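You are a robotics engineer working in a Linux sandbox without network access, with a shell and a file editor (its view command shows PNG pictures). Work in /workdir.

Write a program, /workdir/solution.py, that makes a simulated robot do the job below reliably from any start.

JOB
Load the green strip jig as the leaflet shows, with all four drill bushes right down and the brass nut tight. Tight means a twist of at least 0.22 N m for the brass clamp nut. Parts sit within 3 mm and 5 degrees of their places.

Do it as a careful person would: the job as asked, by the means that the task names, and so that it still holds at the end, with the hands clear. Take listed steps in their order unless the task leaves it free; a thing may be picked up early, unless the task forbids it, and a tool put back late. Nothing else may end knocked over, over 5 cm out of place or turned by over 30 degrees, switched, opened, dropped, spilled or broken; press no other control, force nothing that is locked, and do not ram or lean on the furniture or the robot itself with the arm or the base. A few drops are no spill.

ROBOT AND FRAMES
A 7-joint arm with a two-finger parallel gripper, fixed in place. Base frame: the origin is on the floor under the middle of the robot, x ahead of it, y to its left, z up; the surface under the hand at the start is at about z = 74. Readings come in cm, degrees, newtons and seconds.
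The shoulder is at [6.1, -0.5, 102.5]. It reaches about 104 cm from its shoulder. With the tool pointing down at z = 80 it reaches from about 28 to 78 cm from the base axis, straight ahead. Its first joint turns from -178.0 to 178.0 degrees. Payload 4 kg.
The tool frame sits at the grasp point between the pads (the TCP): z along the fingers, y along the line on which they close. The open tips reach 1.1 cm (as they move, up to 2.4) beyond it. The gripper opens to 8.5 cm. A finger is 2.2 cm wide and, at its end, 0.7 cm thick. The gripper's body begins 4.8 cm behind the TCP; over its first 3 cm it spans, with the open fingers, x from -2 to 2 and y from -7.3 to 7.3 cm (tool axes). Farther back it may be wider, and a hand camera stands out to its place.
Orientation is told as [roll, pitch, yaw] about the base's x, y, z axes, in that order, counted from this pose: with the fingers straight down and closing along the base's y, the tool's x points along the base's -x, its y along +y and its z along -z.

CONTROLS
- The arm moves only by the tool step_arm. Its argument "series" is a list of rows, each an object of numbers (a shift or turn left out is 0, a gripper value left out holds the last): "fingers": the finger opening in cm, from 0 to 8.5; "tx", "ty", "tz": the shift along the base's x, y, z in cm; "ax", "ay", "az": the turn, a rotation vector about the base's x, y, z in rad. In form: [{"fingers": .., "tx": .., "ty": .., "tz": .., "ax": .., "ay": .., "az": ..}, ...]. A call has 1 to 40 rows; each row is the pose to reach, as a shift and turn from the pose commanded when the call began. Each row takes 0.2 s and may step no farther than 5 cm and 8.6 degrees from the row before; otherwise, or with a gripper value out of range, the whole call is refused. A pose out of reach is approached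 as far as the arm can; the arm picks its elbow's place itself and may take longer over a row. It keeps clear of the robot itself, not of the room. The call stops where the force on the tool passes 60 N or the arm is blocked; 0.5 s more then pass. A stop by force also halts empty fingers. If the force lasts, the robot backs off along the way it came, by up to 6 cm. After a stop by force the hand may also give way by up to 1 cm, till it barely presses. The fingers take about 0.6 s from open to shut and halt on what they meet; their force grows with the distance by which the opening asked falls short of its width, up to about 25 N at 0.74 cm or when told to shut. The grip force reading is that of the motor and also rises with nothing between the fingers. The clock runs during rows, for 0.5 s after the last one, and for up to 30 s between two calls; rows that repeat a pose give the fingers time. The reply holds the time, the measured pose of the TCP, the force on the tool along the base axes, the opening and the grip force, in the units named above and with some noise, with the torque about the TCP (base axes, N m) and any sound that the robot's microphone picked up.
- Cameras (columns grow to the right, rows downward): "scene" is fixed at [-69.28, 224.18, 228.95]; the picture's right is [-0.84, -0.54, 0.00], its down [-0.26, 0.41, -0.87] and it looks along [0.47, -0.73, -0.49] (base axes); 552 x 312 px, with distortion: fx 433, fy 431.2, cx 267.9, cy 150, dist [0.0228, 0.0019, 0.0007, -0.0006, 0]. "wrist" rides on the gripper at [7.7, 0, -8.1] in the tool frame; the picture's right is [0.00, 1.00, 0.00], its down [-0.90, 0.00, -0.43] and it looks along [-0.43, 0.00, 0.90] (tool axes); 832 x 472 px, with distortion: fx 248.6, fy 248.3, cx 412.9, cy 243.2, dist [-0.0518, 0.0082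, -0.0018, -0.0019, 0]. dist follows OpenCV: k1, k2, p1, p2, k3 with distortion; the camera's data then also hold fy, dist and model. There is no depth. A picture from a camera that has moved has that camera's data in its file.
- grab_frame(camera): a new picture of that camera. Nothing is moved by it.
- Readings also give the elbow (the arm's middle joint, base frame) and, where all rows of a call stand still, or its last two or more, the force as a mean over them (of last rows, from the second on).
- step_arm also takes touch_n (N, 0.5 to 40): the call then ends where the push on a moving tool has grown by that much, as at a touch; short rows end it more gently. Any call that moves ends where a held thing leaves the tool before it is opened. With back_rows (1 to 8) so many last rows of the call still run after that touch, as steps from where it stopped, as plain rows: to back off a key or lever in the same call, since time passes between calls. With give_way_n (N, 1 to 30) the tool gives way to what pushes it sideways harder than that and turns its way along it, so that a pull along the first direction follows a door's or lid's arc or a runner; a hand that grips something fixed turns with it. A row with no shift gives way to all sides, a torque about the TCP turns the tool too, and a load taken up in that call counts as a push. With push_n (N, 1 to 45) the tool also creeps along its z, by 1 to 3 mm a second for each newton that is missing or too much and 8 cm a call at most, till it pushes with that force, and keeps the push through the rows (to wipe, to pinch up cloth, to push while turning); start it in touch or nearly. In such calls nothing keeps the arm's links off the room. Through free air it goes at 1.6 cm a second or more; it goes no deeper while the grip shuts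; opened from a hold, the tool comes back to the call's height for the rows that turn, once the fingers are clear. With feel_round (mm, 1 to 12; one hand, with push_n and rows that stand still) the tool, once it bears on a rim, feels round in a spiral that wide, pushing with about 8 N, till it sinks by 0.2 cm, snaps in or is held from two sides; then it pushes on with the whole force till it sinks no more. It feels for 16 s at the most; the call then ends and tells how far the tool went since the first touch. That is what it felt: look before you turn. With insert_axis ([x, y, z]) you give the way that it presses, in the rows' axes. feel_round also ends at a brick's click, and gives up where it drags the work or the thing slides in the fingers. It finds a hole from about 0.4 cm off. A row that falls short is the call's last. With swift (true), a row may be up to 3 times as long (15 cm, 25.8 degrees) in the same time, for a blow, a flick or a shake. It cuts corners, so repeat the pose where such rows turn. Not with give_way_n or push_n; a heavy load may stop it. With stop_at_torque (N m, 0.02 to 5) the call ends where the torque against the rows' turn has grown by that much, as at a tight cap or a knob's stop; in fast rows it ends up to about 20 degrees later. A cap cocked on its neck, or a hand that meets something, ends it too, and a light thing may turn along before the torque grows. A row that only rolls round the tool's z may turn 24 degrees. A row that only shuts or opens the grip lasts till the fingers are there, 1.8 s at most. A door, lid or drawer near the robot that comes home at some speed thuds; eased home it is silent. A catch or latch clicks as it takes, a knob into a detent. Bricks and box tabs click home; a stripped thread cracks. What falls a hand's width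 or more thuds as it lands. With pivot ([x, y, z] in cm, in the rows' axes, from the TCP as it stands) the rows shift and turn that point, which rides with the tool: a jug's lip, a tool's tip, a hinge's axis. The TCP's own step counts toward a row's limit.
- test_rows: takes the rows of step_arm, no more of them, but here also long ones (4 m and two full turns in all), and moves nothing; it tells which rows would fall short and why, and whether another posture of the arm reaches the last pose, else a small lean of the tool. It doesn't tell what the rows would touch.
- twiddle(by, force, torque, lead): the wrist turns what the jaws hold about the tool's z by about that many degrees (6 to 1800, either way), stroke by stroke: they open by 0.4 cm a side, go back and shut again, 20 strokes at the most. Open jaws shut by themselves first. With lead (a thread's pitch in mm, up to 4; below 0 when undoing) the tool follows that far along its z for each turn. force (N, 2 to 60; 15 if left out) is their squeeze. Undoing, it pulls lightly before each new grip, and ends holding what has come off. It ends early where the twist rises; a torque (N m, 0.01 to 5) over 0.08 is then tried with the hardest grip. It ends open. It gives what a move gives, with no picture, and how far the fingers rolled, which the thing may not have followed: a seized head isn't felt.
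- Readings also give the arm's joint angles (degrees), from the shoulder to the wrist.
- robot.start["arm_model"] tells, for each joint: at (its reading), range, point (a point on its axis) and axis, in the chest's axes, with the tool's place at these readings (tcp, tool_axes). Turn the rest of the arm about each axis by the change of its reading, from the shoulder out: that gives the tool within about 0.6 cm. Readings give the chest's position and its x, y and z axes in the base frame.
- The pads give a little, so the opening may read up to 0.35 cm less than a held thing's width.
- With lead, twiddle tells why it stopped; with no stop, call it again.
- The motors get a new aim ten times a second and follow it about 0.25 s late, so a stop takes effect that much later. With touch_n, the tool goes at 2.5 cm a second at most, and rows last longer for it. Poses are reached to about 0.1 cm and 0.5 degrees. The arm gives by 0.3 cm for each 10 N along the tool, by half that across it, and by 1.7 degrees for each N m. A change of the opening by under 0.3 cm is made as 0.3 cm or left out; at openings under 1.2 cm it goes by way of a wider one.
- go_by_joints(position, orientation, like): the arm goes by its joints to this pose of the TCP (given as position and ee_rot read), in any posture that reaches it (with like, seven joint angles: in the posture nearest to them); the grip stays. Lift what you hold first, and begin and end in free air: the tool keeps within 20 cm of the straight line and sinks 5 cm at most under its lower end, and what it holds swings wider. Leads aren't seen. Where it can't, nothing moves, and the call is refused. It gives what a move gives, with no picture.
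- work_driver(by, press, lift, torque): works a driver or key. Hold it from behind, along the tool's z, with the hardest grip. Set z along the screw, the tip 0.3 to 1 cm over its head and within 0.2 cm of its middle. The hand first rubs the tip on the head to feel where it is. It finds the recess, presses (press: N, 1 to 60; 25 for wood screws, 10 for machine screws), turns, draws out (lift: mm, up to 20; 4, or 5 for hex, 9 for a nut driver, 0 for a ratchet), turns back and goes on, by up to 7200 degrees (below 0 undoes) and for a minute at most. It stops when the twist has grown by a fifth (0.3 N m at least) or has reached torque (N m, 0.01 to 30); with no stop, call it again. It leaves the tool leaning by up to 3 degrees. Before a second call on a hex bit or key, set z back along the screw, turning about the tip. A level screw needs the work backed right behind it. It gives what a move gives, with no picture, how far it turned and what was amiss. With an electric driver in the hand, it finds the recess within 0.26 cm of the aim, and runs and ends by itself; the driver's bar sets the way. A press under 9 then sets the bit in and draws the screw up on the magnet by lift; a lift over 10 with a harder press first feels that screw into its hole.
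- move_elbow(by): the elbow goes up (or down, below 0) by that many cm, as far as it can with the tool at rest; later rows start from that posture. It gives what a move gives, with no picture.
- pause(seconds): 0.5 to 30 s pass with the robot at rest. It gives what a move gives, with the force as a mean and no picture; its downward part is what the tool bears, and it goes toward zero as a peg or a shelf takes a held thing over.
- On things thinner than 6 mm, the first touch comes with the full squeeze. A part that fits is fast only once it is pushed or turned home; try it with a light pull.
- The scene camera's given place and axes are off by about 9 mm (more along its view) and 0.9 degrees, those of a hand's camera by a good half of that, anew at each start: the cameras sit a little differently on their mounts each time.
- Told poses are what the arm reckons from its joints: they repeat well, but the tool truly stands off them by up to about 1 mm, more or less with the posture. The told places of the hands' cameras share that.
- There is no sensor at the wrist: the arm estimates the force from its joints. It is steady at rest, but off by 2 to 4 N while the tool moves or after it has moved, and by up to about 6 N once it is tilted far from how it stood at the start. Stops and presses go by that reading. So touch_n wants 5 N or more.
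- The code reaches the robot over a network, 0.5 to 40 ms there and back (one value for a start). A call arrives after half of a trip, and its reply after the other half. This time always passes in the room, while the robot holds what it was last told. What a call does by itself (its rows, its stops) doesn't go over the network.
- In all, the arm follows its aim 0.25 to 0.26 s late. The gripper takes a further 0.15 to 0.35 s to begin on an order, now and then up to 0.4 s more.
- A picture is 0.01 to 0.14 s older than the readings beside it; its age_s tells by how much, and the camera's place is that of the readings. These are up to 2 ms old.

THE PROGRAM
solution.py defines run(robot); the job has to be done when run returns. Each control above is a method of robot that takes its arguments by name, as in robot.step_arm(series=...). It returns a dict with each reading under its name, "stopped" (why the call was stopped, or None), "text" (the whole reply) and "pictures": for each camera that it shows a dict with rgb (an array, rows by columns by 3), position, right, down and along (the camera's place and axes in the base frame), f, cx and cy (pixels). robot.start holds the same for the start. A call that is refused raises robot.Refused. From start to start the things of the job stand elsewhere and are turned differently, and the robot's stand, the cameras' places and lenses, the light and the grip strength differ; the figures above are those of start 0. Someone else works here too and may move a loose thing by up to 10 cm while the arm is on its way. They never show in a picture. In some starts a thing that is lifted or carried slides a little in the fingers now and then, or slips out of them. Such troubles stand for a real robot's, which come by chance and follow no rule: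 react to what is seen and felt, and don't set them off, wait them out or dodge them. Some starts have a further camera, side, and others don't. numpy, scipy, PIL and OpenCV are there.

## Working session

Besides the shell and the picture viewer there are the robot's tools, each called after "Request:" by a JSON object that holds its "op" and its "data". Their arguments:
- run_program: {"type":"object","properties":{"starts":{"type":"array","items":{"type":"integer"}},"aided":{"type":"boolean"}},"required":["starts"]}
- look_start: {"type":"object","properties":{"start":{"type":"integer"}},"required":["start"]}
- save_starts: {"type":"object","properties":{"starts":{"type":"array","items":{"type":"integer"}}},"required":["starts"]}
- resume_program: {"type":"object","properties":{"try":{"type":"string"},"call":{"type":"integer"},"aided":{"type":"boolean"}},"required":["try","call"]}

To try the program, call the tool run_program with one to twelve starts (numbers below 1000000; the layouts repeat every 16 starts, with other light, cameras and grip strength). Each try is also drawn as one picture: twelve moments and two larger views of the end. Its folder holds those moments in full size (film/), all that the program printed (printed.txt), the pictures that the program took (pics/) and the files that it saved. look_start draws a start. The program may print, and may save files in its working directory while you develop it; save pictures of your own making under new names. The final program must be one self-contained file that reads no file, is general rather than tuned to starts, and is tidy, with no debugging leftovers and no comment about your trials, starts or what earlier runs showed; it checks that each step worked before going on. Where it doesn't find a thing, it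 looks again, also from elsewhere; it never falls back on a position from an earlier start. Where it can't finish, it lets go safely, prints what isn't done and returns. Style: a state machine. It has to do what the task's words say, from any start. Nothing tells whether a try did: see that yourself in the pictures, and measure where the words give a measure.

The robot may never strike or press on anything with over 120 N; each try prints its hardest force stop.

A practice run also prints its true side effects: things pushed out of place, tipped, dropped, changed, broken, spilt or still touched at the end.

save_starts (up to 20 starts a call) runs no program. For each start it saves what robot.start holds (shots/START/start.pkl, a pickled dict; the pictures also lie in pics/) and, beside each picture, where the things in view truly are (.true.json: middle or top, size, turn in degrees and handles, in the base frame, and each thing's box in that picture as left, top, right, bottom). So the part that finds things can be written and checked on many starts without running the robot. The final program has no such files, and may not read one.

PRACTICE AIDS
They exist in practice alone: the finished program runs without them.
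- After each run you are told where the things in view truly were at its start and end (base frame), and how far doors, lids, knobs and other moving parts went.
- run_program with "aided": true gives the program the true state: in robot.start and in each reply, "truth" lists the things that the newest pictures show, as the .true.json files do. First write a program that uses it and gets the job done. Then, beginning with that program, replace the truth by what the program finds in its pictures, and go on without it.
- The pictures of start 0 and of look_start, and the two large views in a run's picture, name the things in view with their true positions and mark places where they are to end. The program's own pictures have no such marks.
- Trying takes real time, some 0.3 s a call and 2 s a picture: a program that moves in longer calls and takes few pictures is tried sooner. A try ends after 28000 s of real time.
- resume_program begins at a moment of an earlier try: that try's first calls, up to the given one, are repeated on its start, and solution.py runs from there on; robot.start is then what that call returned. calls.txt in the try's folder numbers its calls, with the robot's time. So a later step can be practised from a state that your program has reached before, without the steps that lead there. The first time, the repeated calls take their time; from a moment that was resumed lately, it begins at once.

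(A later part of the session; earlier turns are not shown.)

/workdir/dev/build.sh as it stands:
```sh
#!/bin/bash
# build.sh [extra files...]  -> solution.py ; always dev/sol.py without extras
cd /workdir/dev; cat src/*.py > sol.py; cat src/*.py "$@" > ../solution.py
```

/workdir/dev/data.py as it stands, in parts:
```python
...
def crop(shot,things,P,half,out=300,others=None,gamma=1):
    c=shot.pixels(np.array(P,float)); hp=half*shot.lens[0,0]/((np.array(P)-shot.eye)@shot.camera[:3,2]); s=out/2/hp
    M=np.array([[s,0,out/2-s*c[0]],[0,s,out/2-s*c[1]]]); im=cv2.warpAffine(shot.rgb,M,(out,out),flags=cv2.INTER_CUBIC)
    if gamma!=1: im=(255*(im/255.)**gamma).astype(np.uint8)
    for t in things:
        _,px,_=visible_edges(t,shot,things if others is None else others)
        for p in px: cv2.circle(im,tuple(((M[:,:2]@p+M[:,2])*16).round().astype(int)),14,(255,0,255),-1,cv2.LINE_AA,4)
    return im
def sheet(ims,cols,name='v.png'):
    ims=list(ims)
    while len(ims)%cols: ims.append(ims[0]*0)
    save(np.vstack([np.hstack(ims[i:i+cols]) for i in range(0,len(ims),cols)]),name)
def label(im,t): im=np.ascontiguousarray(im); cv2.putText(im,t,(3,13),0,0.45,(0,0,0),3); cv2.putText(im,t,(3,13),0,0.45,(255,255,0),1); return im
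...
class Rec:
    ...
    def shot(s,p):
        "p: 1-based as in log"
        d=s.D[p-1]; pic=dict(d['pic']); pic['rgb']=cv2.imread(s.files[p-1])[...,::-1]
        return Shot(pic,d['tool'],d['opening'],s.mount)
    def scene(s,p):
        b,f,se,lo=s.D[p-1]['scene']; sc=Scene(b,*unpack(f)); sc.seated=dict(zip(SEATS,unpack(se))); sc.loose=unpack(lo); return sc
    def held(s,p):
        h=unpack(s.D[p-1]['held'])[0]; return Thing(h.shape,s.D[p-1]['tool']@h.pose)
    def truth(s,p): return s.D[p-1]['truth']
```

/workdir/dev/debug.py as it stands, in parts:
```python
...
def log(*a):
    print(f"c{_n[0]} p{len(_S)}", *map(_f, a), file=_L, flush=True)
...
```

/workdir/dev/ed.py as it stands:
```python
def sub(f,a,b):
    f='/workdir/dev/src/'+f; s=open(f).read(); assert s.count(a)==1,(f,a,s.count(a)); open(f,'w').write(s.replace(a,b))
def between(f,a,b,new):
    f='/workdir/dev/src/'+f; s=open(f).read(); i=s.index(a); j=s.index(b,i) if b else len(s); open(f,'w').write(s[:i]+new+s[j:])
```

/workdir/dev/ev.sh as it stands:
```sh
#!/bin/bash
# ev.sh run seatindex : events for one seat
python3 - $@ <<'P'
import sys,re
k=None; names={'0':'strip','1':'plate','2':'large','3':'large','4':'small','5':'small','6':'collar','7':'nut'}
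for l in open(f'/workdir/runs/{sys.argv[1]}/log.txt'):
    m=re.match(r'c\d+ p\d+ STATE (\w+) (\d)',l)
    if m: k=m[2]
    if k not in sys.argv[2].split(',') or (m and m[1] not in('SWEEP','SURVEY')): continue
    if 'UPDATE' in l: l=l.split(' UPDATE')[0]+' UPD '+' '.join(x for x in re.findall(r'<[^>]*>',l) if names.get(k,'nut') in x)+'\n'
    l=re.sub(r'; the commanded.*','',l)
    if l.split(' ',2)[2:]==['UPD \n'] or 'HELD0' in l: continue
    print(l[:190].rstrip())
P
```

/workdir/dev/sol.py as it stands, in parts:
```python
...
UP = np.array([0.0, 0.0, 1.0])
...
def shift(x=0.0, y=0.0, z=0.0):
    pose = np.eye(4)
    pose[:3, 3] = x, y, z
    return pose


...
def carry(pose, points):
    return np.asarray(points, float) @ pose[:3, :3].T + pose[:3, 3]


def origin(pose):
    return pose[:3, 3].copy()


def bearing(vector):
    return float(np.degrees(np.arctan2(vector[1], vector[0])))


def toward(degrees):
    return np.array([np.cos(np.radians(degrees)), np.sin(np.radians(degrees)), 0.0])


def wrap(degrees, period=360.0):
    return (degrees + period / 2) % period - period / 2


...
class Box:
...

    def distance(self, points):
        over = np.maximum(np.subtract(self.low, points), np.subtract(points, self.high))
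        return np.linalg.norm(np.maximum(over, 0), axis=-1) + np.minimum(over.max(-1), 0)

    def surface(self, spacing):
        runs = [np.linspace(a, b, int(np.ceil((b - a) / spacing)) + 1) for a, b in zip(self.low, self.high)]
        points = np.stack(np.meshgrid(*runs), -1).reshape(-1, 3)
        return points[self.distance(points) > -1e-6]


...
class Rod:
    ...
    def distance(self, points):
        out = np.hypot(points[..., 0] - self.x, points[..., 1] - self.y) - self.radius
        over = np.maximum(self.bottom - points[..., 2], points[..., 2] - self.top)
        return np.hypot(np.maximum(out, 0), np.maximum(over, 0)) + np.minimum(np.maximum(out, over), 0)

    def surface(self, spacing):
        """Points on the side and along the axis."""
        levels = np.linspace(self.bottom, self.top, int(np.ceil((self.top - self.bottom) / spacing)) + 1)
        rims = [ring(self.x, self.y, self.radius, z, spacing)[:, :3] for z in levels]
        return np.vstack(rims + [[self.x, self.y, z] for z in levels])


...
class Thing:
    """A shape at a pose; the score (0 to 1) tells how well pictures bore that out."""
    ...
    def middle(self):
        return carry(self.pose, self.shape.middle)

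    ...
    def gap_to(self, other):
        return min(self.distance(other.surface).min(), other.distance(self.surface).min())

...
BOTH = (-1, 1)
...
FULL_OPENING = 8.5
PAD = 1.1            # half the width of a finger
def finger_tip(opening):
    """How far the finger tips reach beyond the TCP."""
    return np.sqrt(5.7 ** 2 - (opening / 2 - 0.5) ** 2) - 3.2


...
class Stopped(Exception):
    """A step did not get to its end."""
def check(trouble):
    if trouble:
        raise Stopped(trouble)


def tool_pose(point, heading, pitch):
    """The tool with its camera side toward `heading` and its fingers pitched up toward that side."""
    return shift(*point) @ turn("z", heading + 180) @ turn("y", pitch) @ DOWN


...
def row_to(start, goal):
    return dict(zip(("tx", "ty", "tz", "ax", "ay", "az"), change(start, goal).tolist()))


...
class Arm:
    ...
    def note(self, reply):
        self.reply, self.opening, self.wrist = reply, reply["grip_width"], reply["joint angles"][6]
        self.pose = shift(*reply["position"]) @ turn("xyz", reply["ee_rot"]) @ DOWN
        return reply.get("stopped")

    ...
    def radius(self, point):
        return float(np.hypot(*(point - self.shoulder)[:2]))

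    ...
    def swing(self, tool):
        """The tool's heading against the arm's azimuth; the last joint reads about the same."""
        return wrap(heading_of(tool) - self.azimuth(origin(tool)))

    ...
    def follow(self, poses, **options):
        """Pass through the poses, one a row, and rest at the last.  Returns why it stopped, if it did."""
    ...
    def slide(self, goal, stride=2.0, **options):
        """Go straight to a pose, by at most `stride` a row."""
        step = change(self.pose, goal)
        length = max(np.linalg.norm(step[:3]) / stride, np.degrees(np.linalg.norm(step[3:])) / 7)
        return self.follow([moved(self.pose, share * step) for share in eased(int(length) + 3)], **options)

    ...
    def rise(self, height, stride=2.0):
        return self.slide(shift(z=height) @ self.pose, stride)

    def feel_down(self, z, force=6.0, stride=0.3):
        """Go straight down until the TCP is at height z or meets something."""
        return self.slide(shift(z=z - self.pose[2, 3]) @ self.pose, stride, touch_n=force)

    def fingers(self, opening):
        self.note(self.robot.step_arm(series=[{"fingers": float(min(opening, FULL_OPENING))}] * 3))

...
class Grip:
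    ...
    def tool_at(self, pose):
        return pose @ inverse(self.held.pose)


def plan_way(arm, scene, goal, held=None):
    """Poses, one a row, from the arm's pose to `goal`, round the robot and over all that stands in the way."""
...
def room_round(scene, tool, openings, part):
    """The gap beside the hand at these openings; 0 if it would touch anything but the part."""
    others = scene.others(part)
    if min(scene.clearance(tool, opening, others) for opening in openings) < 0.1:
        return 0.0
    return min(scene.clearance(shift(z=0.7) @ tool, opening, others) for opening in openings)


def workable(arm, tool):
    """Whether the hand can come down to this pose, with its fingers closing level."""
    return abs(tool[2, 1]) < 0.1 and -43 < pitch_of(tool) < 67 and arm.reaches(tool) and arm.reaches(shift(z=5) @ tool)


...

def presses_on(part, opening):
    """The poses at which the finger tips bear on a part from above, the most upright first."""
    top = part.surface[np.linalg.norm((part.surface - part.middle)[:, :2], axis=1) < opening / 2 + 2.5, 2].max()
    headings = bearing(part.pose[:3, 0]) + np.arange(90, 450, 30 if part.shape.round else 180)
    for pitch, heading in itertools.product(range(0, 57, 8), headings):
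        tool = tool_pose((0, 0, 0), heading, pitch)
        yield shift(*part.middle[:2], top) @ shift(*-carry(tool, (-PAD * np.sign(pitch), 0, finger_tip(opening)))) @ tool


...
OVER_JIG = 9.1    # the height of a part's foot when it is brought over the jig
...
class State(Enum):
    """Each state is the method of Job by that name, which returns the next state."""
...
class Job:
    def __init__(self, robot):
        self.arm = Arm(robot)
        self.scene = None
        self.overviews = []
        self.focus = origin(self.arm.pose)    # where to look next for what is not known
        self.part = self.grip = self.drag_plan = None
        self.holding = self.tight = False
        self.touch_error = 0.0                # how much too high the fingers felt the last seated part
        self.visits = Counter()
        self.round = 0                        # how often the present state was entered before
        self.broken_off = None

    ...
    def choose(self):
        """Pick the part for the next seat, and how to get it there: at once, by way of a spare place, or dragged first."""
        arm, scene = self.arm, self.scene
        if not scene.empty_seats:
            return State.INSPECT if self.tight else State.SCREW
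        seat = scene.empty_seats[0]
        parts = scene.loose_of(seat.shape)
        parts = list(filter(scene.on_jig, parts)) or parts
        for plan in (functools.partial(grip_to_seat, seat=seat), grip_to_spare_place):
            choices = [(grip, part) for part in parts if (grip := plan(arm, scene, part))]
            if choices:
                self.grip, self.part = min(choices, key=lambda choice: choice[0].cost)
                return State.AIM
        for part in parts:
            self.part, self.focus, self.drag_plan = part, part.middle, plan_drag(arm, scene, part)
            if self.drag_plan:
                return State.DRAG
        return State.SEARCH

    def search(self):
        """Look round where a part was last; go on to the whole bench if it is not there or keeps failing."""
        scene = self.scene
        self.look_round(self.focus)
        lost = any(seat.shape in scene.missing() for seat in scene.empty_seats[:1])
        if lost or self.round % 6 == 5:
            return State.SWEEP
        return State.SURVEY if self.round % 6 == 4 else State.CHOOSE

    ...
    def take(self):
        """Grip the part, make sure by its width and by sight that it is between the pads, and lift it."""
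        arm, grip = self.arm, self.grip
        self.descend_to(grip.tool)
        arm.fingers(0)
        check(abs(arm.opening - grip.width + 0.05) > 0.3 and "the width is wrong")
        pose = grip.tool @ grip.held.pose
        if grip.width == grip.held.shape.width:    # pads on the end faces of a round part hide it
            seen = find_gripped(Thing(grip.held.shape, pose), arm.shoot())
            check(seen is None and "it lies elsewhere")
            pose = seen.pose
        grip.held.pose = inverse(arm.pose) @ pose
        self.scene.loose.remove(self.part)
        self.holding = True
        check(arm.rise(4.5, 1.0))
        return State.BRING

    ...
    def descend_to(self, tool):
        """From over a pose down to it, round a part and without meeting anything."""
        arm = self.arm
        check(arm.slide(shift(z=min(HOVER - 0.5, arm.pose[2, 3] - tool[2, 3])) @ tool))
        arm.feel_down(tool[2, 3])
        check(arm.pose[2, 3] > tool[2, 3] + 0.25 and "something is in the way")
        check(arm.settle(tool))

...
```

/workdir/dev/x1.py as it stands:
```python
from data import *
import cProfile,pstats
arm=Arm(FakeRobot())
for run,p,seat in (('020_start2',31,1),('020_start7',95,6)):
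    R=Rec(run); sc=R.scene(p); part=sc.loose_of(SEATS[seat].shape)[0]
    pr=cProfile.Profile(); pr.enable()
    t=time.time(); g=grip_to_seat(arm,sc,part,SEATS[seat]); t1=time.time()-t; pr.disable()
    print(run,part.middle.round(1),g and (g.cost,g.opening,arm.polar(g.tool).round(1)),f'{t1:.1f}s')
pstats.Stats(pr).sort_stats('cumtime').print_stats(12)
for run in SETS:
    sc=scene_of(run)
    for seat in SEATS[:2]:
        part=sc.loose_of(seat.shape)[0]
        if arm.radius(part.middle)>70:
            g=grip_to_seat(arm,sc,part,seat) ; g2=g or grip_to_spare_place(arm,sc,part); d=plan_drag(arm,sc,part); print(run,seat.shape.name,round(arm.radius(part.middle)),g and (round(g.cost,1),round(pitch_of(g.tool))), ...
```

```bash
cd /workdir/dev; cat > x2.py <<'P'
from ed import *
sub('10_geometry.py','''    def distance(self, points):
        return np.min([solid.distance(points) for solid in self.solids], axis=0)''','''    def distance(self, points):
        points = np.asfortranarray(points)
        return np.min([solid.distance(points) for solid in self.solids], axis=0)''')
between('70_planning.py','def presses_on(',None,'''def presses_on(part):
    """The openings and poses at which the finger tips bear on a part from above, the best first."""
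    along, all_round = part.pose[:3, 0], range(0, 360, 30)
    if part.shape.round:
        spots = [(0.0, part.middle, all_round)]
    else:
        spots = [(FULL_OPENING, part.middle, [bearing(along) + 90 * s for s in BOTH])]
        spots += [(0.0, part.middle + 4.75 * s * along, all_round) for s in BOTH]
    for opening, spot, headings in spots:
        top = part.surface[np.linalg.norm((part.surface - spot)[:, :2], axis=1) < opening / 2 + 1.5, 2].max()
        for pitch, heading in itertools.product(range(0, 57, 8), headings):
            tool = tool_pose((0, 0, 0), heading, pitch)
            corner = carry(tool, (-PAD * np.sign(pitch), 0, finger_tip(opening)))
            yield opening, shift(*np.append(spot[:2], top) - corner) @ tool


def plan_drag(arm, scene, part):
    """How to draw a part into the open and well into reach by pressing on it: the opening, the pose and the shift."""
    def fits(opening, tool):
        return workable(arm, tool) and abs(arm.swing(tool)) < 120 and room_round(scene, tool, [opening], part) > 0.3

    def gap(pull):
        return min(Thing(part.shape, shift(*pull + 0.3 * UP) @ part.pose).gap_to(other) for other in others)

    def merit(pull):
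        room = min(part.shape.width / 2 + 3.5, *(other.distance(part.middle + pull) for other in others))
        return room - 0.05 * np.linalg.norm(pull) - 0.2 * max(abs(arm.radius(part.middle + pull) - 57) - 11, 0)

    others = scene.others(part)
    least = min(gap(0 * UP), 0.5) - 0.15
    for opening, tool in itertools.islice((press for press in presses_on(part) if fits(*press)), 3):
        pulls = []
        for direction in range(0, 360, 20):
            stages = (length * toward(direction) for length in range(1, 20))
            pulls += itertools.takewhile(lambda pull: gap(pull) > least and fits(opening, shift(*pull) @ tool), stages)
        if pulls:
            return opening, tool, max(pulls, key=merit)
    return None
''')
between('80_job.py','''        for plan in (functools.partial(grip_to_seat''','''    def search(self):''','''        stubborn, self.fumbles = self.fumbles > 2, self.fumbles % 3
        for plan in () if stubborn else (functools.partial(grip_to_seat, seat=seat), grip_to_spare_place):
            choices = [(grip, part) for part in parts if (grip := plan(arm, scene, part))]
            if choices:
                self.grip, self.part = min(choices, key=lambda choice: choice[0].cost)
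                return State.AIM
        for part in parts:
            self.part, self.focus, self.drag_plan = part, part.middle, plan_drag(arm, scene, part)
            if self.drag_plan:
                return State.DRAG
        return State.SEARCH

''')
sub('80_job.py','''        self.visits = Counter()
''','''        self.fumbles = 0                      # how many grips in a row have failed
        self.visits = Counter()
''')
sub('80_job.py','''        self.descend_to(grip.tool)
        arm.fingers(0)
        check(abs''','''        self.fumbles += 1
        self.descend_to(grip.tool)
        arm.fingers(0)
        check(abs''')
sub('80_job.py','''        self.holding = True
        check(arm.rise(4.5, 1.0))''','''        self.holding, self.fumbles = True, 0
        check(arm.rise(4.5, 1.0))''')
P
python3 x2.py; python3 x1.py | grep -v "sol.py\|^$" | cut -c1-170
cat > inject.py <<'P'


# ======== practice of the recovery: let go of a part on purpose, on the move
_count = Counter(); _bring = Job.bring; _choose = Job.choose
def _bring2(job):
    sc, arm, grip = job.scene, job.arm, job.grip; k = len(sc.seated)
    rng = np.random.default_rng(SEED * 1000 + k * 10 + _count[k] + 100000 * int(abs(sc.jig.middle[1]) + abs(sc.leaflet.middle[0])))
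    if grip.seat and _count[k] < WHICH.get(k, 0) and np.linalg.norm((origin(arm.pose) - origin(grip.target))[:2]) > 4:
        _count[k] += 1
        way = plan_way(arm, sc, shift(z=OVER_JIG - grip.seat.foot) @ grip.tool_at(grip.target), grip.held)
        near = [i for i, p in enumerate(way) if np.linalg.norm((origin(p) - origin(grip.target))[:2]) < NEAR]
        i = max(int(rng.choice(near[:-2] if len(near) > 3 else near)) - 3, 0)
        if i > 25: arm.follow(way[:i - 20]); way, i = way[i - 20:], 20
        rows = [row_to(arm.pose, p) for p in way[:i + 9]]
        rows[i]["fingers"] = float(grip.width + 1.2)
        arm.note(arm.robot.step_arm(series=rows)); arm.robot.pause(seconds=1.5)
        log("MODE", "path"); log("INJECT", Thing(grip.held.shape, way[min(i + 2, len(way) - 1)] @ grip.held.pose))
        raise Stopped("let go for practice")
    return _bring(job)
Job.bring = _bring2
Job.slipped = lambda job: job.holding and (job.arm.opening < job.grip.width - 0.5 or job.arm.reply["grip_force"] < 3)
Job.choose = lambda job: State.DONE if len(job.scene.seated) >= UNTIL else _choose(job)
P
echo 'SEED=1; WHICH={0:3,1:3}; NEAR=14; UNTIL=2' > cfg.py; ./build.sh debug.py inject.py cfg.py; python3 -c "import sys; sys.path.insert(0,'/workdir'); import solution"
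```

```text
020_start2 [68.5 24.7 74.8] None 1.7s
020_start7 [ 25.8 -57.6  76.7] (np.float64(7.409936862816981), np.float64(4.6), array([ 60.9, -71. ,  79.1, -18.9,   0. ])) 11.2s
         1822841 function calls (1815572 primitive calls) in 11.152 seconds
   Ordered by: cumulative time
   List reduced from 173 to 12 due to restriction <12>
   ncalls  tottime  percall  cumtime  percall filename:lineno(function)
11050/3853    0.025    0.000   10.078    0.003 {built-in method builtins.min}
2419/2347    0.004    0.000    9.899    0.004 {built-in method builtins.max}
010_start16 blue plate 82 (3.3, 24) True (array([ 78. ,  34.3,  77.9, -34.3,  16. ]), array([-18.,   0.,   0.]))
010_start17 blue plate 70 (0.3, 0) True (array([70.1, 32.4, 76.5, 24.5,  0. ]), array([-1.5, -1.3,  0. ]))
010_start18 blue plate 77 None False (array([77.6, 48.6, 76.7, 12.2, 16. ]), array([-6.9, -5.8,  0. ]))
010_start19 blue plate 81 None False (array([ 81.8,  39.2,  76.9, -16.9,  24. ]), array([-10. ,  -8.4,   0. ]))
009_start5 blue plate 79 (3.3, 24) True (array([ 79.5,  21.4,  77. , -51.5,  32. ]), array([-13.,   0.,   0.]))
010_start22 steel strip 78 (2.3, 16) True (array([ 74.2,  38.1,  77.8, -38.1,   8. ]), array([-10.3,  -3.8,   0. ]))
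009_start7 blue plate 85 None False (array([ 85.5, -45.1,  77. , -36.9,  40. ]), array([-4. ,  6.9,  0. ]))
009_start8 blue plate 72 (1.2, 0) True (array([ 72.9,  25.3,  76.7, -44.7,   8. ]), array([ 0.3, -2. ,  0. ]))
010_start25 blue plate 70 (0.3, 0) True (array([ 70.3,  36.3,  76.6, -21.7,   0. ]), array([-3.,  0.,  0.]))
009_start11 steel strip 73 (1.2, 8) True (array([ 73.8,  45.8,  76.5, -25.3,   8. ]), array([-3.8, -3.2,  0. ]))
010_start28 blue plate 75 (3.1, 16) True (array([ 76.1,  28.9,  76.8, -27.7,  16. ]), array([-1. , -5.9,  0. ]))
009_start13 blue plate 86 (4.3, 32) True (array([ 81.4,  50.2,  78.1, -20.2,  24. ]), array([-13.8, -11.6,   0. ]))
010_start30 blue plate 76 (4.3, 32) True (array([ 77. ,  16.1,  76.8, -23.9,  16. ]), array([-3.1, -2.6,  0. ]))
```

Request:
{"op": "run_program", "data": {"starts": [2,3,7,0,5,13], "aided": true}}

```text
start 2: the program ran to its end; ended at 1017 s after 432 calls; force stops 0; side effects: none; picture: runs/022_start2/film.png
truly, at the start (base frame, cm): steel wear strip middle [41.8, 29.3, 74.6], turned 164.0 degrees; blue bush plate middle [57.0, 57.5, 74.7], turned -29.0 degrees; large drill bush middle [72.8, 7.4, 75.3], turned 135.0 degrees; large drill bush middle [58.4, -9.6, 75.3], turned -62.0 degrees; small drill bush middle [66.4, -6.5, 75.9], turned 115.0 degrees; small drill bush middle [75.9, -7.5, 75.3], turned 74.0 degrees; clamp collar middle [72.4, 12.3, 74.7], turned 174.0 degrees; brass clamp nut middle [52.9, -3.2, 74.9], turned 116.0 degrees
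truly, at the end (base frame, cm): steel wear strip middle [53.6, 26.0, 74.6], turned 88.0 degrees; blue bush plate middle [57.0, 57.5, 74.7], turned -29.0 degrees; large drill bush middle [72.8, 7.4, 75.3], turned 135.0 degrees; large drill bush middle [58.4, -9.6, 75.3], turned -62.0 degrees; small drill bush middle [66.4, -6.5, 75.9], turned 115.0 degrees; small drill bush middle [75.9, -7.5, 75.3], turned 74.0 degrees; clamp collar middle [72.4, 12.3, 74.7], turned 174.0 degrees; brass clamp nut middle [52.9, -3.2, 74.9], turned 116.0 degrees
Gave up at CHOOSE. Not done: put in the steel strip; put in the blue plate; put in the large bush; put in the large bush; put in the small bush; put in the small bush; put in the collar; put in the brass nut; tighten the nut.
1172s cpu408 321MB 432c 143p SURVEY0x3 RECOVER0x2 SEARCH0x16 DRAG0x14 SWEEP0x2

start 3: the program ran to its end; ended at 1817 s after 656 calls; force stops 0; side effects: none; picture: runs/022_start3/film.png
truly, at the start (base frame, cm): steel wear strip middle [48.6, 39.8, 74.6], turned 116.0 degrees; blue bush plate middle [69.0, 51.5, 74.7], turned 112.0 degrees; large drill bush middle [73.8, 3.5, 75.9], turned -83.0 degrees; large drill bush middle [74.2, -0.1, 75.9], turned -83.0 degrees; small drill bush middle [67.8, -10.5, 75.3], turned 83.0 degrees; clamp collar middle [60.1, -0.1, 74.7], turned -171.0 degrees; brass clamp nut middle [51.7, -9.6, 74.9], turned -29.0 degrees
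truly, at the end (base frame, cm): steel wear strip middle [66.0, 20.0, 76.6], turned 90.0 degrees; blue bush plate middle [62.2, 36.4, 76.0], turned 48.0 degrees; large drill bush middle [73.8, 3.5, 75.9], turned -83.0 degrees; large drill bush middle [74.2, -0.1, 75.9], turned -83.0 degrees; small drill bush middle [83.3, -10.1, 75.3], turned -158.0 degrees; small drill bush middle [67.8, -10.5, 75.3], turned 83.0 degrees; clamp collar middle [60.1, -0.1, 74.7], turned -171.0 degrees; brass clamp nut middle [51.7, -9.6, 74.9], turned -29.0 degrees; drill bush block middle [74.4, -1.9, 74.9], turned -83.0 degrees
Gave up at SWEEP. Not done: put in the blue plate; put in the large bush; put in the large bush; put in the small bush; put in the small bush; put in the collar; put in the brass nut; tighten the nut.
1930s cpu944 305MB 656c 254p RECOVER0x4 SEARCH0x4 DRAG1x2 SEARCH1x8 RECOVER1x3 SWEEP1x5

start 7: the program ran to its end; ended at 604 s after 272 calls; force stops 0; side effects: none; picture: runs/022_start7/film.png
truly, at the start (base frame, cm): steel wear strip middle [49.3, -50.5, 74.6], turned 6.0 degrees; blue bush plate middle [66.3, -60.4, 74.7], turned -172.0 degrees; large drill bush middle [10.1, -66.2, 75.9], turned -179.0 degrees; large drill bush middle [17.0, -74.0, 75.3], turned 22.0 degrees; small drill bush middle [7.4, -60.1, 75.3], turned -122.0 degrees; small drill bush middle [4.3, -54.6, 75.3], turned 19.0 degrees; clamp collar middle [19.7, -54.5, 74.7], turned -146.0 degrees; brass clamp nut middle [4.7, -38.7, 74.9], turned 30.0 degrees; drill bush block middle [4.7, -66.4, 74.9], turned -179.0 degrees
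truly, at the end (base frame, cm): steel wear strip middle [35.0, -61.0, 76.6], turned 0.0 degrees; blue bush plate middle [35.0, -61.0, 77.9], turned 180.0 degrees; large drill bush middle [10.1, -66.2, 75.9], turned -179.0 degrees; large drill bush middle [17.0, -74.0, 75.3], turned 22.0 degrees; small drill bush middle [7.4, -60.1, 75.3], turned -122.0 degrees; small drill bush middle [4.3, -54.6, 75.3], turned 19.0 degrees; clamp collar middle [19.7, -54.5, 74.7], turned -146.0 degrees; brass clamp nut middle [4.7, -38.7, 74.9], turned 30.0 degrees; leaflet middle [48.1, -78.2, 87.3], turned -180.0 degrees; drill bush block middle [4.7, -66.4, 74.9], turned -179.0 degrees
The jig is loaded and the nut is tight.
626s cpu179 316MB 272c 80p RECOVER0x3 SEARCH0x3 DRAG1x2 SEARCH1x5 RECOVER1x4

start 0: the program ran to its end; ended at 1583 s after 625 calls; force stops 0; side effects: none; picture: runs/022_start0/film.png
truly, at the start (base frame, cm): steel wear strip middle [54.3, 31.0, 74.6], turned 28.0 degrees; blue bush plate middle [74.4, 45.5, 74.7], turned 19.0 degrees; large drill bush middle [56.0, -1.7, 75.3], turned -137.0 degrees; large drill bush middle [71.0, -15.2, 75.9], turned -90.0 degrees; small drill bush middle [65.3, -20.2, 75.3], turned -15.0 degrees; small drill bush middle [62.7, -28.0, 75.3], turned 170.0 degrees; clamp collar middle [80.5, -20.4, 74.7], turned 169.0 degrees; brass clamp nut middle [48.2, -20.1, 74.9], turned 122.0 degrees
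truly, at the end (base frame, cm): steel wear strip middle [66.0, 10.0, 76.6], turned 90.0 degrees; blue bush plate middle [74.9, 26.6, 74.7], turned -53.0 degrees; large drill bush middle [56.0, -1.7, 75.3], turned -137.0 degrees; large drill bush middle [71.0, -15.2, 75.9], turned -90.0 degrees; small drill bush middle [65.3, -20.2, 75.3], turned -15.0 degrees; small drill bush middle [62.7, -28.0, 75.3], turned 170.0 degrees; clamp collar middle [80.5, -20.4, 74.7], turned 169.0 degrees; brass clamp nut middle [48.2, -20.1, 74.9], turned 122.0 degrees; leaflet middle [91.1, 11.5, 87.3], turned -100.0 degrees; drill bush block middle [71.0, -17.0, 74.9], turned -90.0 degrees
Gave up at SWEEP. Not done: put in the blue plate; put in the large bush; put in the large bush; put in the small bush; put in the small bush; put in the collar; put in the brass nut; tighten the nut.
1641s cpu709 301MB 625c 244p RECOVER0x3 SEARCH0x3 RECOVER1x2 SEARCH1x6 SWEEP1x5

start 5: the program ran to its end; ended at 1362 s after 564 calls; force stops 0; side effects: none; picture: runs/022_start5/film.png
truly, at the start (base frame, cm): steel wear strip middle [53.6, 17.6, 74.6], turned 160.0 degrees; blue bush plate middle [79.8, 29.2, 74.7], turned 60.0 degrees; large drill bush middle [59.7, -5.6, 75.3], turned 73.0 degrees; large drill bush middle [83.6, -8.0, 75.9], turned -113.0 degrees; small drill bush middle [72.0, -13.7, 75.3], turned 153.0 degrees; small drill bush middle [85.2, -17.4, 75.0], turned -113.0 degrees; clamp collar middle [54.6, -6.4, 74.7], turned 84.0 degrees; brass clamp nut middle [54.3, -25.0, 74.9], turned 107.0 degrees
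truly, at the end (base frame, cm): steel wear strip middle [71.0, 5.0, 76.6], turned 90.0 degrees; blue bush plate middle [81.0, 5.7, 74.7], turned 83.0 degrees; large drill bush middle [59.7, -5.6, 75.3], turned 73.0 degrees; large drill bush middle [83.6, -8.0, 75.9], turned -113.0 degrees; small drill bush middle [72.0, -13.7, 75.3], turned 153.0 degrees; small drill bush middle [85.2, -17.4, 75.0], turned -113.0 degrees; clamp collar middle [54.6, -6.4, 74.7], turned 84.0 degrees; brass clamp nut middle [54.3, -25.0, 74.9], turned 107.0 degrees; drill bush block middle [82.9, -9.7, 74.9], turned -113.0 degrees; leaflet middle [101.5, -3.0, 87.3], turned -88.0 degrees
Gave up at CHOOSE. Not done: put in the blue plate; put in the large bush; put in the large bush; put in the small bush; put in the small bush; put in the collar; put in the brass nut; tighten the nut.
1437s cpu553 309MB 564c 191p RECOVER0x3 SEARCH0x3 RECOVER1x2 SEARCH1x16 DRAG1x14 SURVEY1x2 SWEEP1x2

start 13: the program ran to its end; ended at 1036 s after 472 calls; force stops 0; side effects: none; picture: runs/022_start13/film.png
truly, at the start (base frame, cm): steel wear strip middle [39.1, 37.7, 74.6], turned 101.0 degrees; blue bush plate middle [62.4, 64.9, 74.7], turned -153.0 degrees; large drill bush middle [71.9, 20.0, 75.3], turned -16.0 degrees; large drill bush middle [65.2, 9.3, 75.3], turned -51.0 degrees; small drill bush middle [56.7, 7.6, 75.9], turned -93.0 degrees; small drill bush middle [74.8, -1.6, 75.3], turned -177.0 degrees; clamp collar middle [39.0, 23.9, 74.7], turned -99.0 degrees; brass clamp nut middle [58.8, -6.6, 74.9], turned -21.0 degrees
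truly, at the end (base frame, cm): steel wear strip middle [53.1, 38.8, 74.6], turned 85.0 degrees; blue bush plate middle [62.4, 64.9, 74.7], turned -153.0 degrees; large drill bush middle [71.9, 20.0, 75.3], turned -16.0 degrees; large drill bush middle [65.2, 9.3, 75.3], turned -51.0 degrees; small drill bush middle [56.7, 7.6, 75.9], turned -93.0 degrees; small drill bush middle [74.8, -1.6, 75.3], turned -177.0 degrees; clamp collar middle [39.0, 23.9, 74.7], turned -99.0 degrees; brass clamp nut middle [58.8, -6.6, 74.9], turned -21.0 degrees; drill bush block middle [56.8, 9.6, 74.9], turned -93.0 degrees
Gave up at CHOOSE. Not done: put in the steel strip; put in the blue plate; put in the large bush; put in the large bush; put in the small bush; put in the small bush; put in the collar; put in the brass nut; tighten the nut.
1165s cpu388 322MB 472c 163p SURVEY0x3 RECOVER0x4 SEARCH0x16 DRAG0x12 SWEEP0x2
```

```bash
cd /workdir/dev; for a in "2 0" "13 0" "5 1"; do set -- $a; echo "== $1"; ./ev.sh 022_start$1 $2 | grep -v " AIM \|ONTOP" | head -24 | cut -c1-160; done; grep -A12 -m1 "" /dev/null; R=../runs/022_start2; c=$(grep -m1 "STATE DRAG" $R/log.txt | sed 's/c\([0-9]*\).*/\1/'); awk -v c=$c '$1>c && $1<c+10' $R/moves.txt | sed 's/ft_torque.*chest axes[^;]*//' | cut -c1-220
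```

```text
== 2
c11 p4 STATE SURVEY 0 0
c38 p16 UPD <steel strip [41.85, 29.28, 74.67] y164.0 t0.0 s0.62>
c38 p16 GRIP <steel strip [41.85, 29.28, 74.67] y164.0 t0.0 s0.62> [46.3, 39.28, 76.57, -55.29, 0.0] 5.80 0.37 True 0.00
c46 p18 FIT <steel strip [41.78, 29.22, 74.67] y164.1 t0.0 s0.56> [-0.01, -0.02, 0.0]
c49 p18 MODE path
c49 p18 INJECT <steel strip [55.85, 23.49, 83.21] y110.4 t0.0 s0.00>
c59 p22 UPD <steel strip [53.32, 24.62, 74.67] y95.6 t0.0 s0.58>
c59 p22 DRAGPLAN <steel strip [53.32, 24.62, 74.67] y95.6 t0.0 s0.58> [53.34, 27.52, 76.36, -21.88, 0.0] [-2.3, 1.93, 0.0]
c72 p25 UPD <steel strip [53.31, 24.66, 74.67] y95.7 t0.0 s0.61>
c72 p25 DRAGPLAN <steel strip [53.31, 24.66, 74.67] y95.7 t0.0 s0.61> [53.36, 27.57, 76.36, -21.9, 0.0] [-2.3, 1.93, 0.0]
c85 p28 UPD <steel strip [53.28, 24.67, 74.67] y95.6 t0.0 s0.60>
c85 p28 DRAGPLAN <steel strip [53.28, 24.67, 74.67] y95.6 t0.0 s0.60> [53.34, 27.59, 76.36, -21.98, 0.0] [-2.3, 1.93, 0.0]
c98 p31 UPD <steel strip [53.25, 24.69, 74.67] y95.6 t0.0 s0.62>
c98 p31 DRAGPLAN <steel strip [53.25, 24.69, 74.67] y95.6 t0.0 s0.62> [53.32, 27.62, 76.36, -21.99, 0.0] [-2.3, 1.93, 0.0]
c111 p34 UPD <steel strip [53.24, 24.69, 74.67] y95.7 t0.0 s0.61>
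c111 p34 STATE SURVEY 0 1
c138 p46 UPD <steel strip [53.27, 24.69, 74.66] y95.7 t0.0 s0.52>
c138 p46 DRAGPLAN <steel strip [53.27, 24.69, 74.66] y95.7 t0.0 s0.52> [53.33, 27.61, 76.35, -21.86, 0.0] [-2.3, 1.93, 0.0]
c151 p49 UPD <steel strip [53.22, 24.72, 74.66] y95.7 t0.0 s0.61>
c151 p49 STATE SWEEP 0 0
c156 p51 UPD <steel strip [53.26, 24.68, 74.66] y95.6 t0.0 s0.55>
c156 p51 DRAGPLAN <steel strip [53.26, 24.68, 74.66] y95.6 t0.0 s0.55> [53.32, 27.6, 76.35, -21.96, 0.0] [-2.3, 1.93, 0.0]
c169 p54 UPD <steel strip [53.2, 24.73, 74.66] y95.7 t0.0 s0.59>
c169 p54 DRAGPLAN <steel strip [53.2, 24.73, 74.66] y95.7 t0.0 s0.59> [53.29, 27.69, 76.35, -22.03, 0.0] [-2.0, 0.0, 0.0]
== 13
c11 p4 STATE SURVEY 0 0
c38 p16 UPD <steel strip [39.04, 37.63, 74.68] y100.7 t0.0 s0.59>
c38 p16 GRIP <steel strip [39.04, 37.63, 74.68] y100.7 t0.0 s0.59> [50.08, 48.71, 76.58, 52.04, 0.0] 5.80 0.19 True 0.00
c46 p18 FIT <steel strip [39.06, 37.6, 74.68] y-79.6 t0.0 s0.61> [0.04, -0.01, 0.0]
c49 p18 MODE path
c49 p18 INJECT <steel strip [56.58, 36.17, 83.22] y-88.1 t0.0 s0.00>
c59 p22 UPD <steel strip [52.48, 37.06, 74.68] y93.5 t0.0 s0.61>
c59 p22 GRIP <steel strip [52.48, 37.06, 74.68] y93.5 t0.0 s0.61> [60.33, 39.73, 76.58, 53.8, 0.0] 5.20 2.29 True 0.00
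c62 p23 STOPPED Stopped('something has moved')
c72 p27 UPD <steel strip [45.68, 41.28, 74.68] y89.2 t0.0 s0.61>
c72 p27 GRIP <steel strip [45.68, 41.28, 74.68] y89.2 t0.0 s0.61> [57.27, 46.13, 76.58, 43.11, 0.0] 5.80 0.19 True 0.00
c80 p29 FIT <steel strip [45.77, 41.28, 74.68] y-91.0 t0.0 s0.63> [0.04, -0.01, 0.0]
c83 p29 MODE path
c83 p29 INJECT <steel strip [53.47, 38.72, 81.89] y-90.6 t0.0 s0.00>
c93 p33 UPD <steel strip [50.74, 39.86, 74.68] y87.5 t0.0 s0.59>
c93 p33 GRIP <steel strip [50.74, 39.86, 74.68] y87.5 t0.0 s0.59> [59.93, 41.69, 76.58, 45.81, 0.0] 5.80 0.19 True 0.00
c101 p35 FIT <steel strip [50.86, 39.86, 74.68] y-92.6 t0.0 s0.57> [0.03, 0.01, 0.0]
c104 p35 MODE path
c104 p35 INJECT <steel strip [57.3, 37.0, 83.33] y-91.0 t0.0 s0.00>
c108 p35 UNWIND
c117 p39 UPD <steel strip [53.45, 38.58, 74.68] y86.5 t0.0 s0.59>
c117 p39 DRAGPLAN <steel strip [53.45, 38.58, 74.68] y86.5 t0.0 s0.59> [61.16, 39.11, 76.37, -42.58, 0.0] [-2.82, 1.03, 0.0]
c134 p44 UPD <steel strip [53.37, 38.56, 74.68] y86.1 t0.0 s0.62>
c134 p44 STATE SURVEY 0 1
== 5
c123 p37 GRIP <blue plate [79.72, 29.17, 74.76] y59.9 t0.0 s0.57> [79.01, 21.43, 76.8, 38.51, 24.0] 5.80 3.29 True 24.00
c131 p39 FIT <blue plate [79.77, 29.11, 74.76] y-120.0 t0.0 s0.50> [0.01, 0.02, 0.0]
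c134 p39 MODE path
c134 p39 INJECT <blue plate [75.41, 13.7, 83.63] y-101.8 t0.0 s0.00>
c144 p43 UPD <blue plate [78.74, 18.49, 74.76] y84.1 t0.0 s0.61>
c144 p43 GRIP <blue plate [78.74, 18.49, 74.76] y84.1 t0.0 s0.61> [75.42, 14.98, 76.79, 69.16, 32.0] 5.80 5.18 True 32.00
c147 p44 STOPPED Stopped('something has moved')
c157 p48 UPD <blue plate [81.95, 12.89, 74.76] y83.7 t0.0 s0.56>
c157 p48 DRAGPLAN <blue plate [81.95, 12.89, 74.76] y83.7 t0.0 s0.56> [77.77, 9.48, 76.81, -15.77, 16.0] [-1.0, -1.73, 0.0]
c174 p53 UPD <blue plate [81.43, 11.99, 74.76] y83.6 t0.0 s0.60>
c174 p53 DRAGPLAN <blue plate [81.43, 11.99, 74.76] y83.6 t0.0 s0.60> [77.12, 8.89, 76.81, -15.28, 16.0] [-0.5, -0.87, 0.0]
c191 p58 UPD <blue plate [81.36, 11.91, 74.76] y83.6 t0.0 s0.61>
c191 p58 DRAGPLAN <blue plate [81.36, 11.91, 74.76] y83.6 t0.0 s0.61> [77.04, 8.84, 76.81, -15.28, 16.0] [-0.5, -0.87, 0.0]
c208 p63 UPD <blue plate [81.28, 11.78, 74.76] y83.5 t0.0 s0.61>
c208 p63 STATE SURVEY 1 0
c235 p75 UPD <blue plate [81.33, 11.79, 74.76] y83.5 t0.0 s0.61>
c235 p75 DRAGPLAN <blue plate [81.33, 11.79, 74.76] y83.5 t0.0 s0.61> [76.98, 8.75, 76.82, -15.22, 16.0] [-0.5, -0.87, 0.0]
c252 p80 UPD <blue plate [80.96, 11.25, 74.76] y83.5 t0.0 s0.60>
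c252 p80 STATE SWEEP 1 0
c261 p84 UPD <blue plate [80.98, 11.25, 74.76] y83.5 t0.0 s0.58>
c261 p84 DRAGPLAN <blue plate [80.98, 11.25, 74.76] y83.5 t0.0 s0.58> [76.56, 8.39, 76.82, -14.86, 16.0] [-0.17, -0.98, 0.0]
c278 p89 UPD <blue plate [80.71, 10.28, 74.76] y83.6 t0.0 s0.61>
c278 p89 DRAGPLAN <blue plate [80.71, 10.28, 74.76] y83.6 t0.0 s0.61> [76.16, 7.7, 76.82, -14.12, 16.0] [0.17, -0.98, 0.0]
c295 p94 UPD <blue plate [80.89, 9.39, 74.76] y83.7 t0.0 s0.60>
60 step_arm 3 {} time: 161.1; position: [45.83, 22.2, 85.88]; ee_rot: [0.1, 19.2, -150.9]; wrist_force: [-0.1, -1.9, -1.9]; mean force: [-0.02, -2.05, -1.93]; 
61 step_arm 8 {} time: 163.3; position: [53.37, 24.58, 80.54]; ee_rot: [0.2, 0.1, -174.5]; wrist_force: [-0.8, -1.6, 0.2]; 
63 step_arm 9 {'touch_n': 8} time: 165.7; position: [53.24, 24.54, 77.86]; ee_rot: [-0.1, -0.2, -174.0]; wrist_force: [-1.3, 1.2, -1.4]; 
64 step_arm 20 {'touch_n': 8} time: 169.4; position: [53.28, 24.58, 76.26]; ee_rot: [0.0, -0.2, -174.0]; wrist_force: [-0.7, 0.5, 0.6]; ; stopped in row 16: the force on the tool changed by as much as was asked; the comm
65 step_arm 4 {} time: 170.8; position: [53.29, 24.58, 76.25]; ee_rot: [0.0, -0.1, -174.1]; wrist_force: [-2.2, -0.2, 5.7]; 
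66 step_arm 10 {'touch_n': 25} time: 173.3; position: [51.23, 26.43, 76.25]; ee_rot: [0.0, 0.1, -174.1]; wrist_force: [1.6, -3.4, 3.5]; 
67 step_arm 10 {} time: 175.8; position: [50.91, 26.54, 80.23]; ee_rot: [-0.1, -0.2, -174.0]; wrist_force: [-1.2, -2.1, -2.9]; 
68 step_arm 3 {} time: 177.0; position: [50.9, 26.54, 80.2]; ee_rot: [-0.1, -0.2, -174.0]; wrist_force: [-1.3, -2.2, -2.7]; mean force: [-1.15, -2.23, -2.74]; 
```

```bash
cd /workdir/dev; for a in "0 1" "3 1" "7 1"; do set -- $a; echo "== $1"; ./ev.sh 022_start$1 $2 | grep -v " AIM " | head -24 | cut -c1-160; done
```

```text
== 0
c123 p37 GRIP <blue plate [74.27, 45.44, 74.74] y18.9 t0.0 s0.62> [81.66, 33.72, 76.79, -14.85, 24.0] 5.80 3.33 True 24.00
c131 p39 FIT <blue plate [74.27, 45.44, 74.74] y-161.2 t0.0 s0.56> [-0.02, -0.01, 0.0]
c134 p39 MODE path
c134 p39 INJECT <blue plate [71.9, 24.07, 81.93] y137.9 t0.0 s0.00>
c144 p43 UPD <blue plate [72.67, 28.18, 74.74] y148.3 t0.0 s0.55>
c144 p43 GRIP <blue plate [72.67, 28.18, 74.74] y148.3 t0.0 s0.55> [72.31, 22.99, 76.67, -54.71, 8.0] 5.80 1.33 True 8.00
c152 p45 FIT <blue plate [72.74, 28.19, 74.74] y148.3 t0.0 s0.52> [0.04, 0.0, 0.0]
c155 p45 MODE path
c155 p45 INJECT <blue plate [70.34, 19.59, 81.6] y122.5 t0.0 s0.00>
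c165 p49 ONTOP [blue plate]
c165 p49 STATE SWEEP 1 0
c174 p53 ONTOP [blue plate]
c179 p55 ONTOP [blue plate]
c188 p59 ONTOP [blue plate]
c193 p61 ONTOP [blue plate]
c198 p63 ONTOP [blue plate]
c207 p67 ONTOP [blue plate]
c216 p71 ONTOP [blue plate]
c225 p75 ONTOP [blue plate]
c234 p79 ONTOP [blue plate]
c239 p81 ONTOP [blue plate]
c244 p83 ONTOP [blue plate]
c253 p87 ONTOP [blue plate]
c263 p91 ONTOP [blue plate]
== 3
c139 p42 DRAGPLAN <blue plate [68.95, 51.36, 74.78] y112.3 t0.0 s0.64> [81.78, 39.1, 76.93, -16.82, 24.0] [-9.96, -8.36, 0.0]
c156 p47 UPD <blue plate [68.93, 51.42, 74.78] y112.4 t0.0 s0.64> <blue plate [63.12, 44.56, 74.78] y88.1 t0.0 s0.62>
c156 p47 DRAGPLAN <blue plate [68.93, 51.42, 74.78] y112.4 t0.0 s0.64> [81.79, 39.14, 76.93, -16.78, 24.0] [2.0, -3.46, 0.0]
c159 p48 STOPPED Stopped('something has moved')
c169 p52 UPD <blue plate [63.14, 44.6, 74.78] y88.2 t0.0 s0.65>
c169 p52 GRIP <blue plate [63.14, 44.6, 74.78] y88.2 t0.0 s0.65> [72.4, 37.91, 76.71, 50.25, 8.0] 5.80 1.24 True 8.00
c177 p54 FIT <blue plate [63.22, 44.68, 74.78] y-92.1 t0.0 s0.55> [0.08, 0.0, 0.0]
c180 p54 MODE path
c180 p54 INJECT <blue plate [66.07, 29.47, 83.73] y-90.9 t0.0 s0.00>
c190 p58 ONTOP []
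c190 p58 UPD <blue plate [63.8, 34.65, 76.38] y58.7 t9.2 s0.69>
c190 p58 GRIP <blue plate [63.8, 34.65, 76.38] y58.7 t9.2 s0.69> [66.2, 30.36, 78.53, 28.3, -8.0] 5.80 2.30 True 0.23
c198 p60 FIT <blue plate [63.8, 34.64, 76.39] y-121.4 t8.2 s0.62> [-0.05, 0.01, 0.0]
c201 p60 MODE path
c201 p60 INJECT <blue plate [64.84, 30.62, 81.92] y-112.8 t6.0 s0.00>
c211 p64 ONTOP [blue plate]
c211 p64 STATE SWEEP 1 0
c220 p68 ONTOP [blue plate]
c225 p70 ONTOP [blue plate]
c234 p74 ONTOP [blue plate]
c243 p78 ONTOP [blue plate]
c248 p80 ONTOP [blue plate]
c257 p84 ONTOP [blue plate]
c262 p86 ONTOP [blue plate]
== 7
c123 p37 DRAGPLAN <blue plate [66.3, -60.49, 74.73] y8.2 t0.0 s0.52> [85.53, -45.14, 76.97, -36.69, 40.0] [-9.0, 15.59, 0.0]
c141 p42 UPD <blue plate [66.25, -60.53, 74.73] y8.0 t0.0 s0.52>
c141 p42 DRAGPLAN <blue plate [66.25, -60.53, 74.73] y8.0 t0.0 s0.52> [85.53, -45.18, 76.97, -36.78, 40.0] [-9.0, 15.59, 0.0]
c144 p43 STOPPED Stopped('something has moved')
c154 p47 UPD <blue plate [61.49, -55.13, 74.73] y165.9 t0.0 s0.47>
c154 p47 GRIP <blue plate [61.49, -55.13, 74.73] y165.9 t0.0 s0.47> [78.02, -44.9, 76.74, 30.76, 16.0] 5.80 2.22 True 16.00
c162 p49 FIT <blue plate [61.44, -55.15, 74.73] y165.7 t0.0 s0.39> [0.06, 0.01, 0.0]
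c165 p49 MODE path
c165 p49 INJECT <blue plate [50.97, -58.82, 81.97] y171.3 t0.0 s0.00>
c175 p53 UPD <blue plate [55.96, -56.51, 74.73] y161.8 t0.0 s0.50>
c175 p53 GRIP <blue plate [55.96, -56.51, 74.73] y161.8 t0.0 s0.50> [74.04, -49.14, 76.66, 30.9, 8.0] 5.80 2.12 True 8.00
c183 p55 FIT <blue plate [55.92, -56.51, 74.73] y162.1 t0.0 s0.49> [-0.06, 0.0, 0.0]
c186 p55 MODE path
c186 p55 INJECT <blue plate [50.09, -58.49, 81.5] y167.1 t0.1 s0.00>
c196 p59 UPD <blue plate [53.16, -57.09, 74.73] y150.4 t0.0 s0.48>
c196 p59 GRIP <blue plate [53.16, -57.09, 74.73] y150.4 t0.0 s0.48> [73.95, -50.47, 76.66, 20.83, 8.0] 5.80 1.22 True 8.00
c204 p61 FIT <blue plate [53.05, -57.01, 74.73] y150.3 t0.0 s0.48> [-0.08, 0.04, 0.0]
c207 p61 MODE path
c207 p61 INJECT <blue plate [48.95, -58.43, 80.92] y157.1 t0.0 s0.00>
c211 p61 UNWIND
c220 p65 UPD <blue plate [53.12, -56.34, 74.73] y150.9 t0.0 s0.47>
c220 p65 STATE SURVEY 1 0
c247 p77 UPD <blue plate [53.16, -56.34, 74.72] y151.0 t0.0 s0.47>
c247 p77 GRIP <blue plate [53.16, -56.34, 74.72] y151.0 t0.0 s0.47> [73.37, -50.09, 76.65, 21.13, 8.0] 5.80 1.22 True 8.00
```

```bash
cd /workdir/dev; cat > cfg.py <<'P'

def run(robot):
    a=Arm(robot)
    def where():
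        t=[x for x in robot.grab_frame(camera="wrist")["truth"] if "strip" in x["name"]]; print([(x["centre"],x["yaw"],x["tilt"]) for x in t]); return t[0]
    t=where()
    for opening,depth,step,pitch in ((8.5,0.5,(-3,0,0),0),(8.5,0.8,(0,4,0),0),(0,0.7,(2,0,0),0),(8.5,0.6,(-4,0,0),40),(8.5,0.6,(0,-4,0),40)):
        a.fingers(opening); P=np.array(t["centre"])+(0,0,0.66)
        tool=tool_pose((0,0,0),wrap(t["yaw"]-90,180),pitch); tool=shift(*P-carry(tool,(-PAD*np.sign(pitch),0,finger_tip(opening))))@tool
        a.slide(shift(z=9)@tool); a.slide(shift(z=1)@tool); f0=np.array(a.reply["wrist_force"])
        a.feel_down(tool[2,3]-0.8,8,0.15); print(opening,depth,step,pitch,'touch',round(a.pose[2,3]-tool[2,3],2),(a.reply["wrist_force"]-f0).round(1))
        a.rise(-depth); print(' press',(a.reply["wrist_force"]-f0).round(1),round(a.opening,2))
        print(' ',a.slide(shift(*step)@a.pose,0.5), (a.reply["wrist_force"]-f0).round(1))
        a.rise(9); t=where()
P
./build.sh cfg.py
cat > x1.py <<'P'
from data import *
ims=[]
for run,ps in (('022_start0',(47,48,49)),('022_start3',(62,63,64))):
    R=Rec(run)
    for p in ps:
        t=[t for t in R.truth(p) if 'plate' in t['name']]; print(run,p,t)
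        sc=R.scene(p)
        ims.append(label(crop(R.shot(p),[sc.leaflet],t[0]['centre'],14,420),str(p)))
sheet(ims,3)
P
python3 x1.py
```

```text
022_start0 47 [{'name': 'blue bush plate', 'centre': [74.9, 26.6, 74.7], 'size': [21.2, 4.0, 1.4], 'yaw': -53.0, 'tilt': 180, 'foot_top_z': [74.0, 75.4]}]
022_start0 48 [{'name': 'blue bush plate', 'centre': [74.9, 26.6, 74.7], 'size': [21.2, 4.0, 1.4], 'yaw': -53.0, 'tilt': 180, 'foot_top_z': [74.0, 75.4]}]
022_start0 49 [{'name': 'blue bush plate', 'centre': [74.9, 26.6, 74.7], 'size': [21.2, 4.0, 1.4], 'yaw': -53.0, 'tilt': 180, 'foot_top_z': [74.0, 75.4]}]
022_start3 62 [{'name': 'blue bush plate', 'centre': [62.2, 36.4, 76.0], 'size': [21.2, 4.0, 1.4], 'yaw': 48.0, 'tilt': 90, 'foot_top_z': [74.0, 78.0]}]
022_start3 63 [{'name': 'blue bush plate', 'centre': [62.2, 36.4, 76.0], 'size': [21.2, 4.0, 1.4], 'yaw': 48.0, 'tilt': 90, 'foot_top_z': [74.0, 78.0]}]
022_start3 64 [{'name': 'blue bush plate', 'centre': [62.2, 36.4, 76.0], 'size': [21.2, 4.0, 1.4], 'yaw': 48.0, 'tilt': 90, 'foot_top_z': [74.0, 78.0]}]
```

Request:
{"op": "resume_program", "data": {"try": "022_start2", "call": 59, "aided": true}}

```text
start 2: the program ran to its end; ended at 205 s after 41 calls; force stops 0; side effects: none; picture: runs/023_start2/film.png
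truly, at the start (base frame, cm): steel wear strip middle [41.8, 29.3, 74.6], turned 164.0 degrees; blue bush plate middle [57.0, 57.5, 74.7], turned -29.0 degrees; large drill bush middle [72.8, 7.4, 75.3], turned 135.0 degrees; large drill bush middle [58.4, -9.6, 75.3], turned -62.0 degrees; small drill bush middle [66.4, -6.5, 75.9], turned 115.0 degrees; small drill bush middle [75.9, -7.5, 75.3], turned 74.0 degrees; clamp collar middle [72.4, 12.3, 74.7], turned 174.0 degrees; brass clamp nut middle [52.9, -3.2, 74.9], turned 116.0 degrees
truly, at the end (base frame, cm): steel wear strip middle [49.4, 25.8, 74.6], turned 100.0 degrees; blue bush plate middle [57.0, 57.5, 74.7], turned -29.0 degrees; large drill bush middle [72.8, 7.4, 75.3], turned 135.0 degrees; large drill bush middle [58.4, -9.6, 75.3], turned -62.0 degrees; small drill bush middle [66.4, -6.5, 75.9], turned 115.0 degrees; small drill bush middle [75.9, -7.5, 75.3], turned 74.0 degrees; clamp collar middle [72.4, 12.3, 74.7], turned 174.0 degrees; brass clamp nut middle [52.9, -3.2, 74.9], turned 116.0 degrees; drill bush block middle [66.8, -8.4, 74.9], turned -83.0 degrees; leaflet middle [90.2, 21.8, 87.3], turned -84.0 degrees
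[([53.3, 24.7, 74.6], 96.0, 0)]
8.5 0.5 (-3, 0, 0) 0 touch -0.1 [-2.6 -1.4  1. ]
 press [-5.  -2.5  9.4] 8.57
  None [2.6 1.5 6.7]
[([51.0, 24.8, 74.6], 95.0, 0)]
8.5 0.8 (0, 4, 0) 0 touch -0.12 [-0.2  1.9  1.3]
 press [-4.4  0.  15.4] 8.57
  None [ 0.7 -1.6 11.5]
[([51.2, 28.5, 74.6], 95.0, 0)]
0 0.7 (2, 0, 0) 0 touch -0.17 [ 0.3 -2.1 -1. ]
 press [-2.6 -4.2 11.2] 0.0
  None [-3.6  0.2 10.9]
[([53.0, 28.8, 74.6], 101.0, 0)]
8.5 0.6 (-4, 0, 0) 40 touch -0.08 [-1.7  1.5  0.2]
 press [-4.6  0.  11.3] 8.57
  None [ 4.3  0.  10.4]
[([49.5, 28.9, 74.6], 101.0, 0)]
8.5 0.6 (0, -4, 0) 40 touch -0.06 [-0.6  0.8  0.4]
 press [-3.5 -1.1 12.2] 8.57
  None [0.1 6.5 9. ]
[([49.4, 25.8, 74.6], 100.0, 0)]
```

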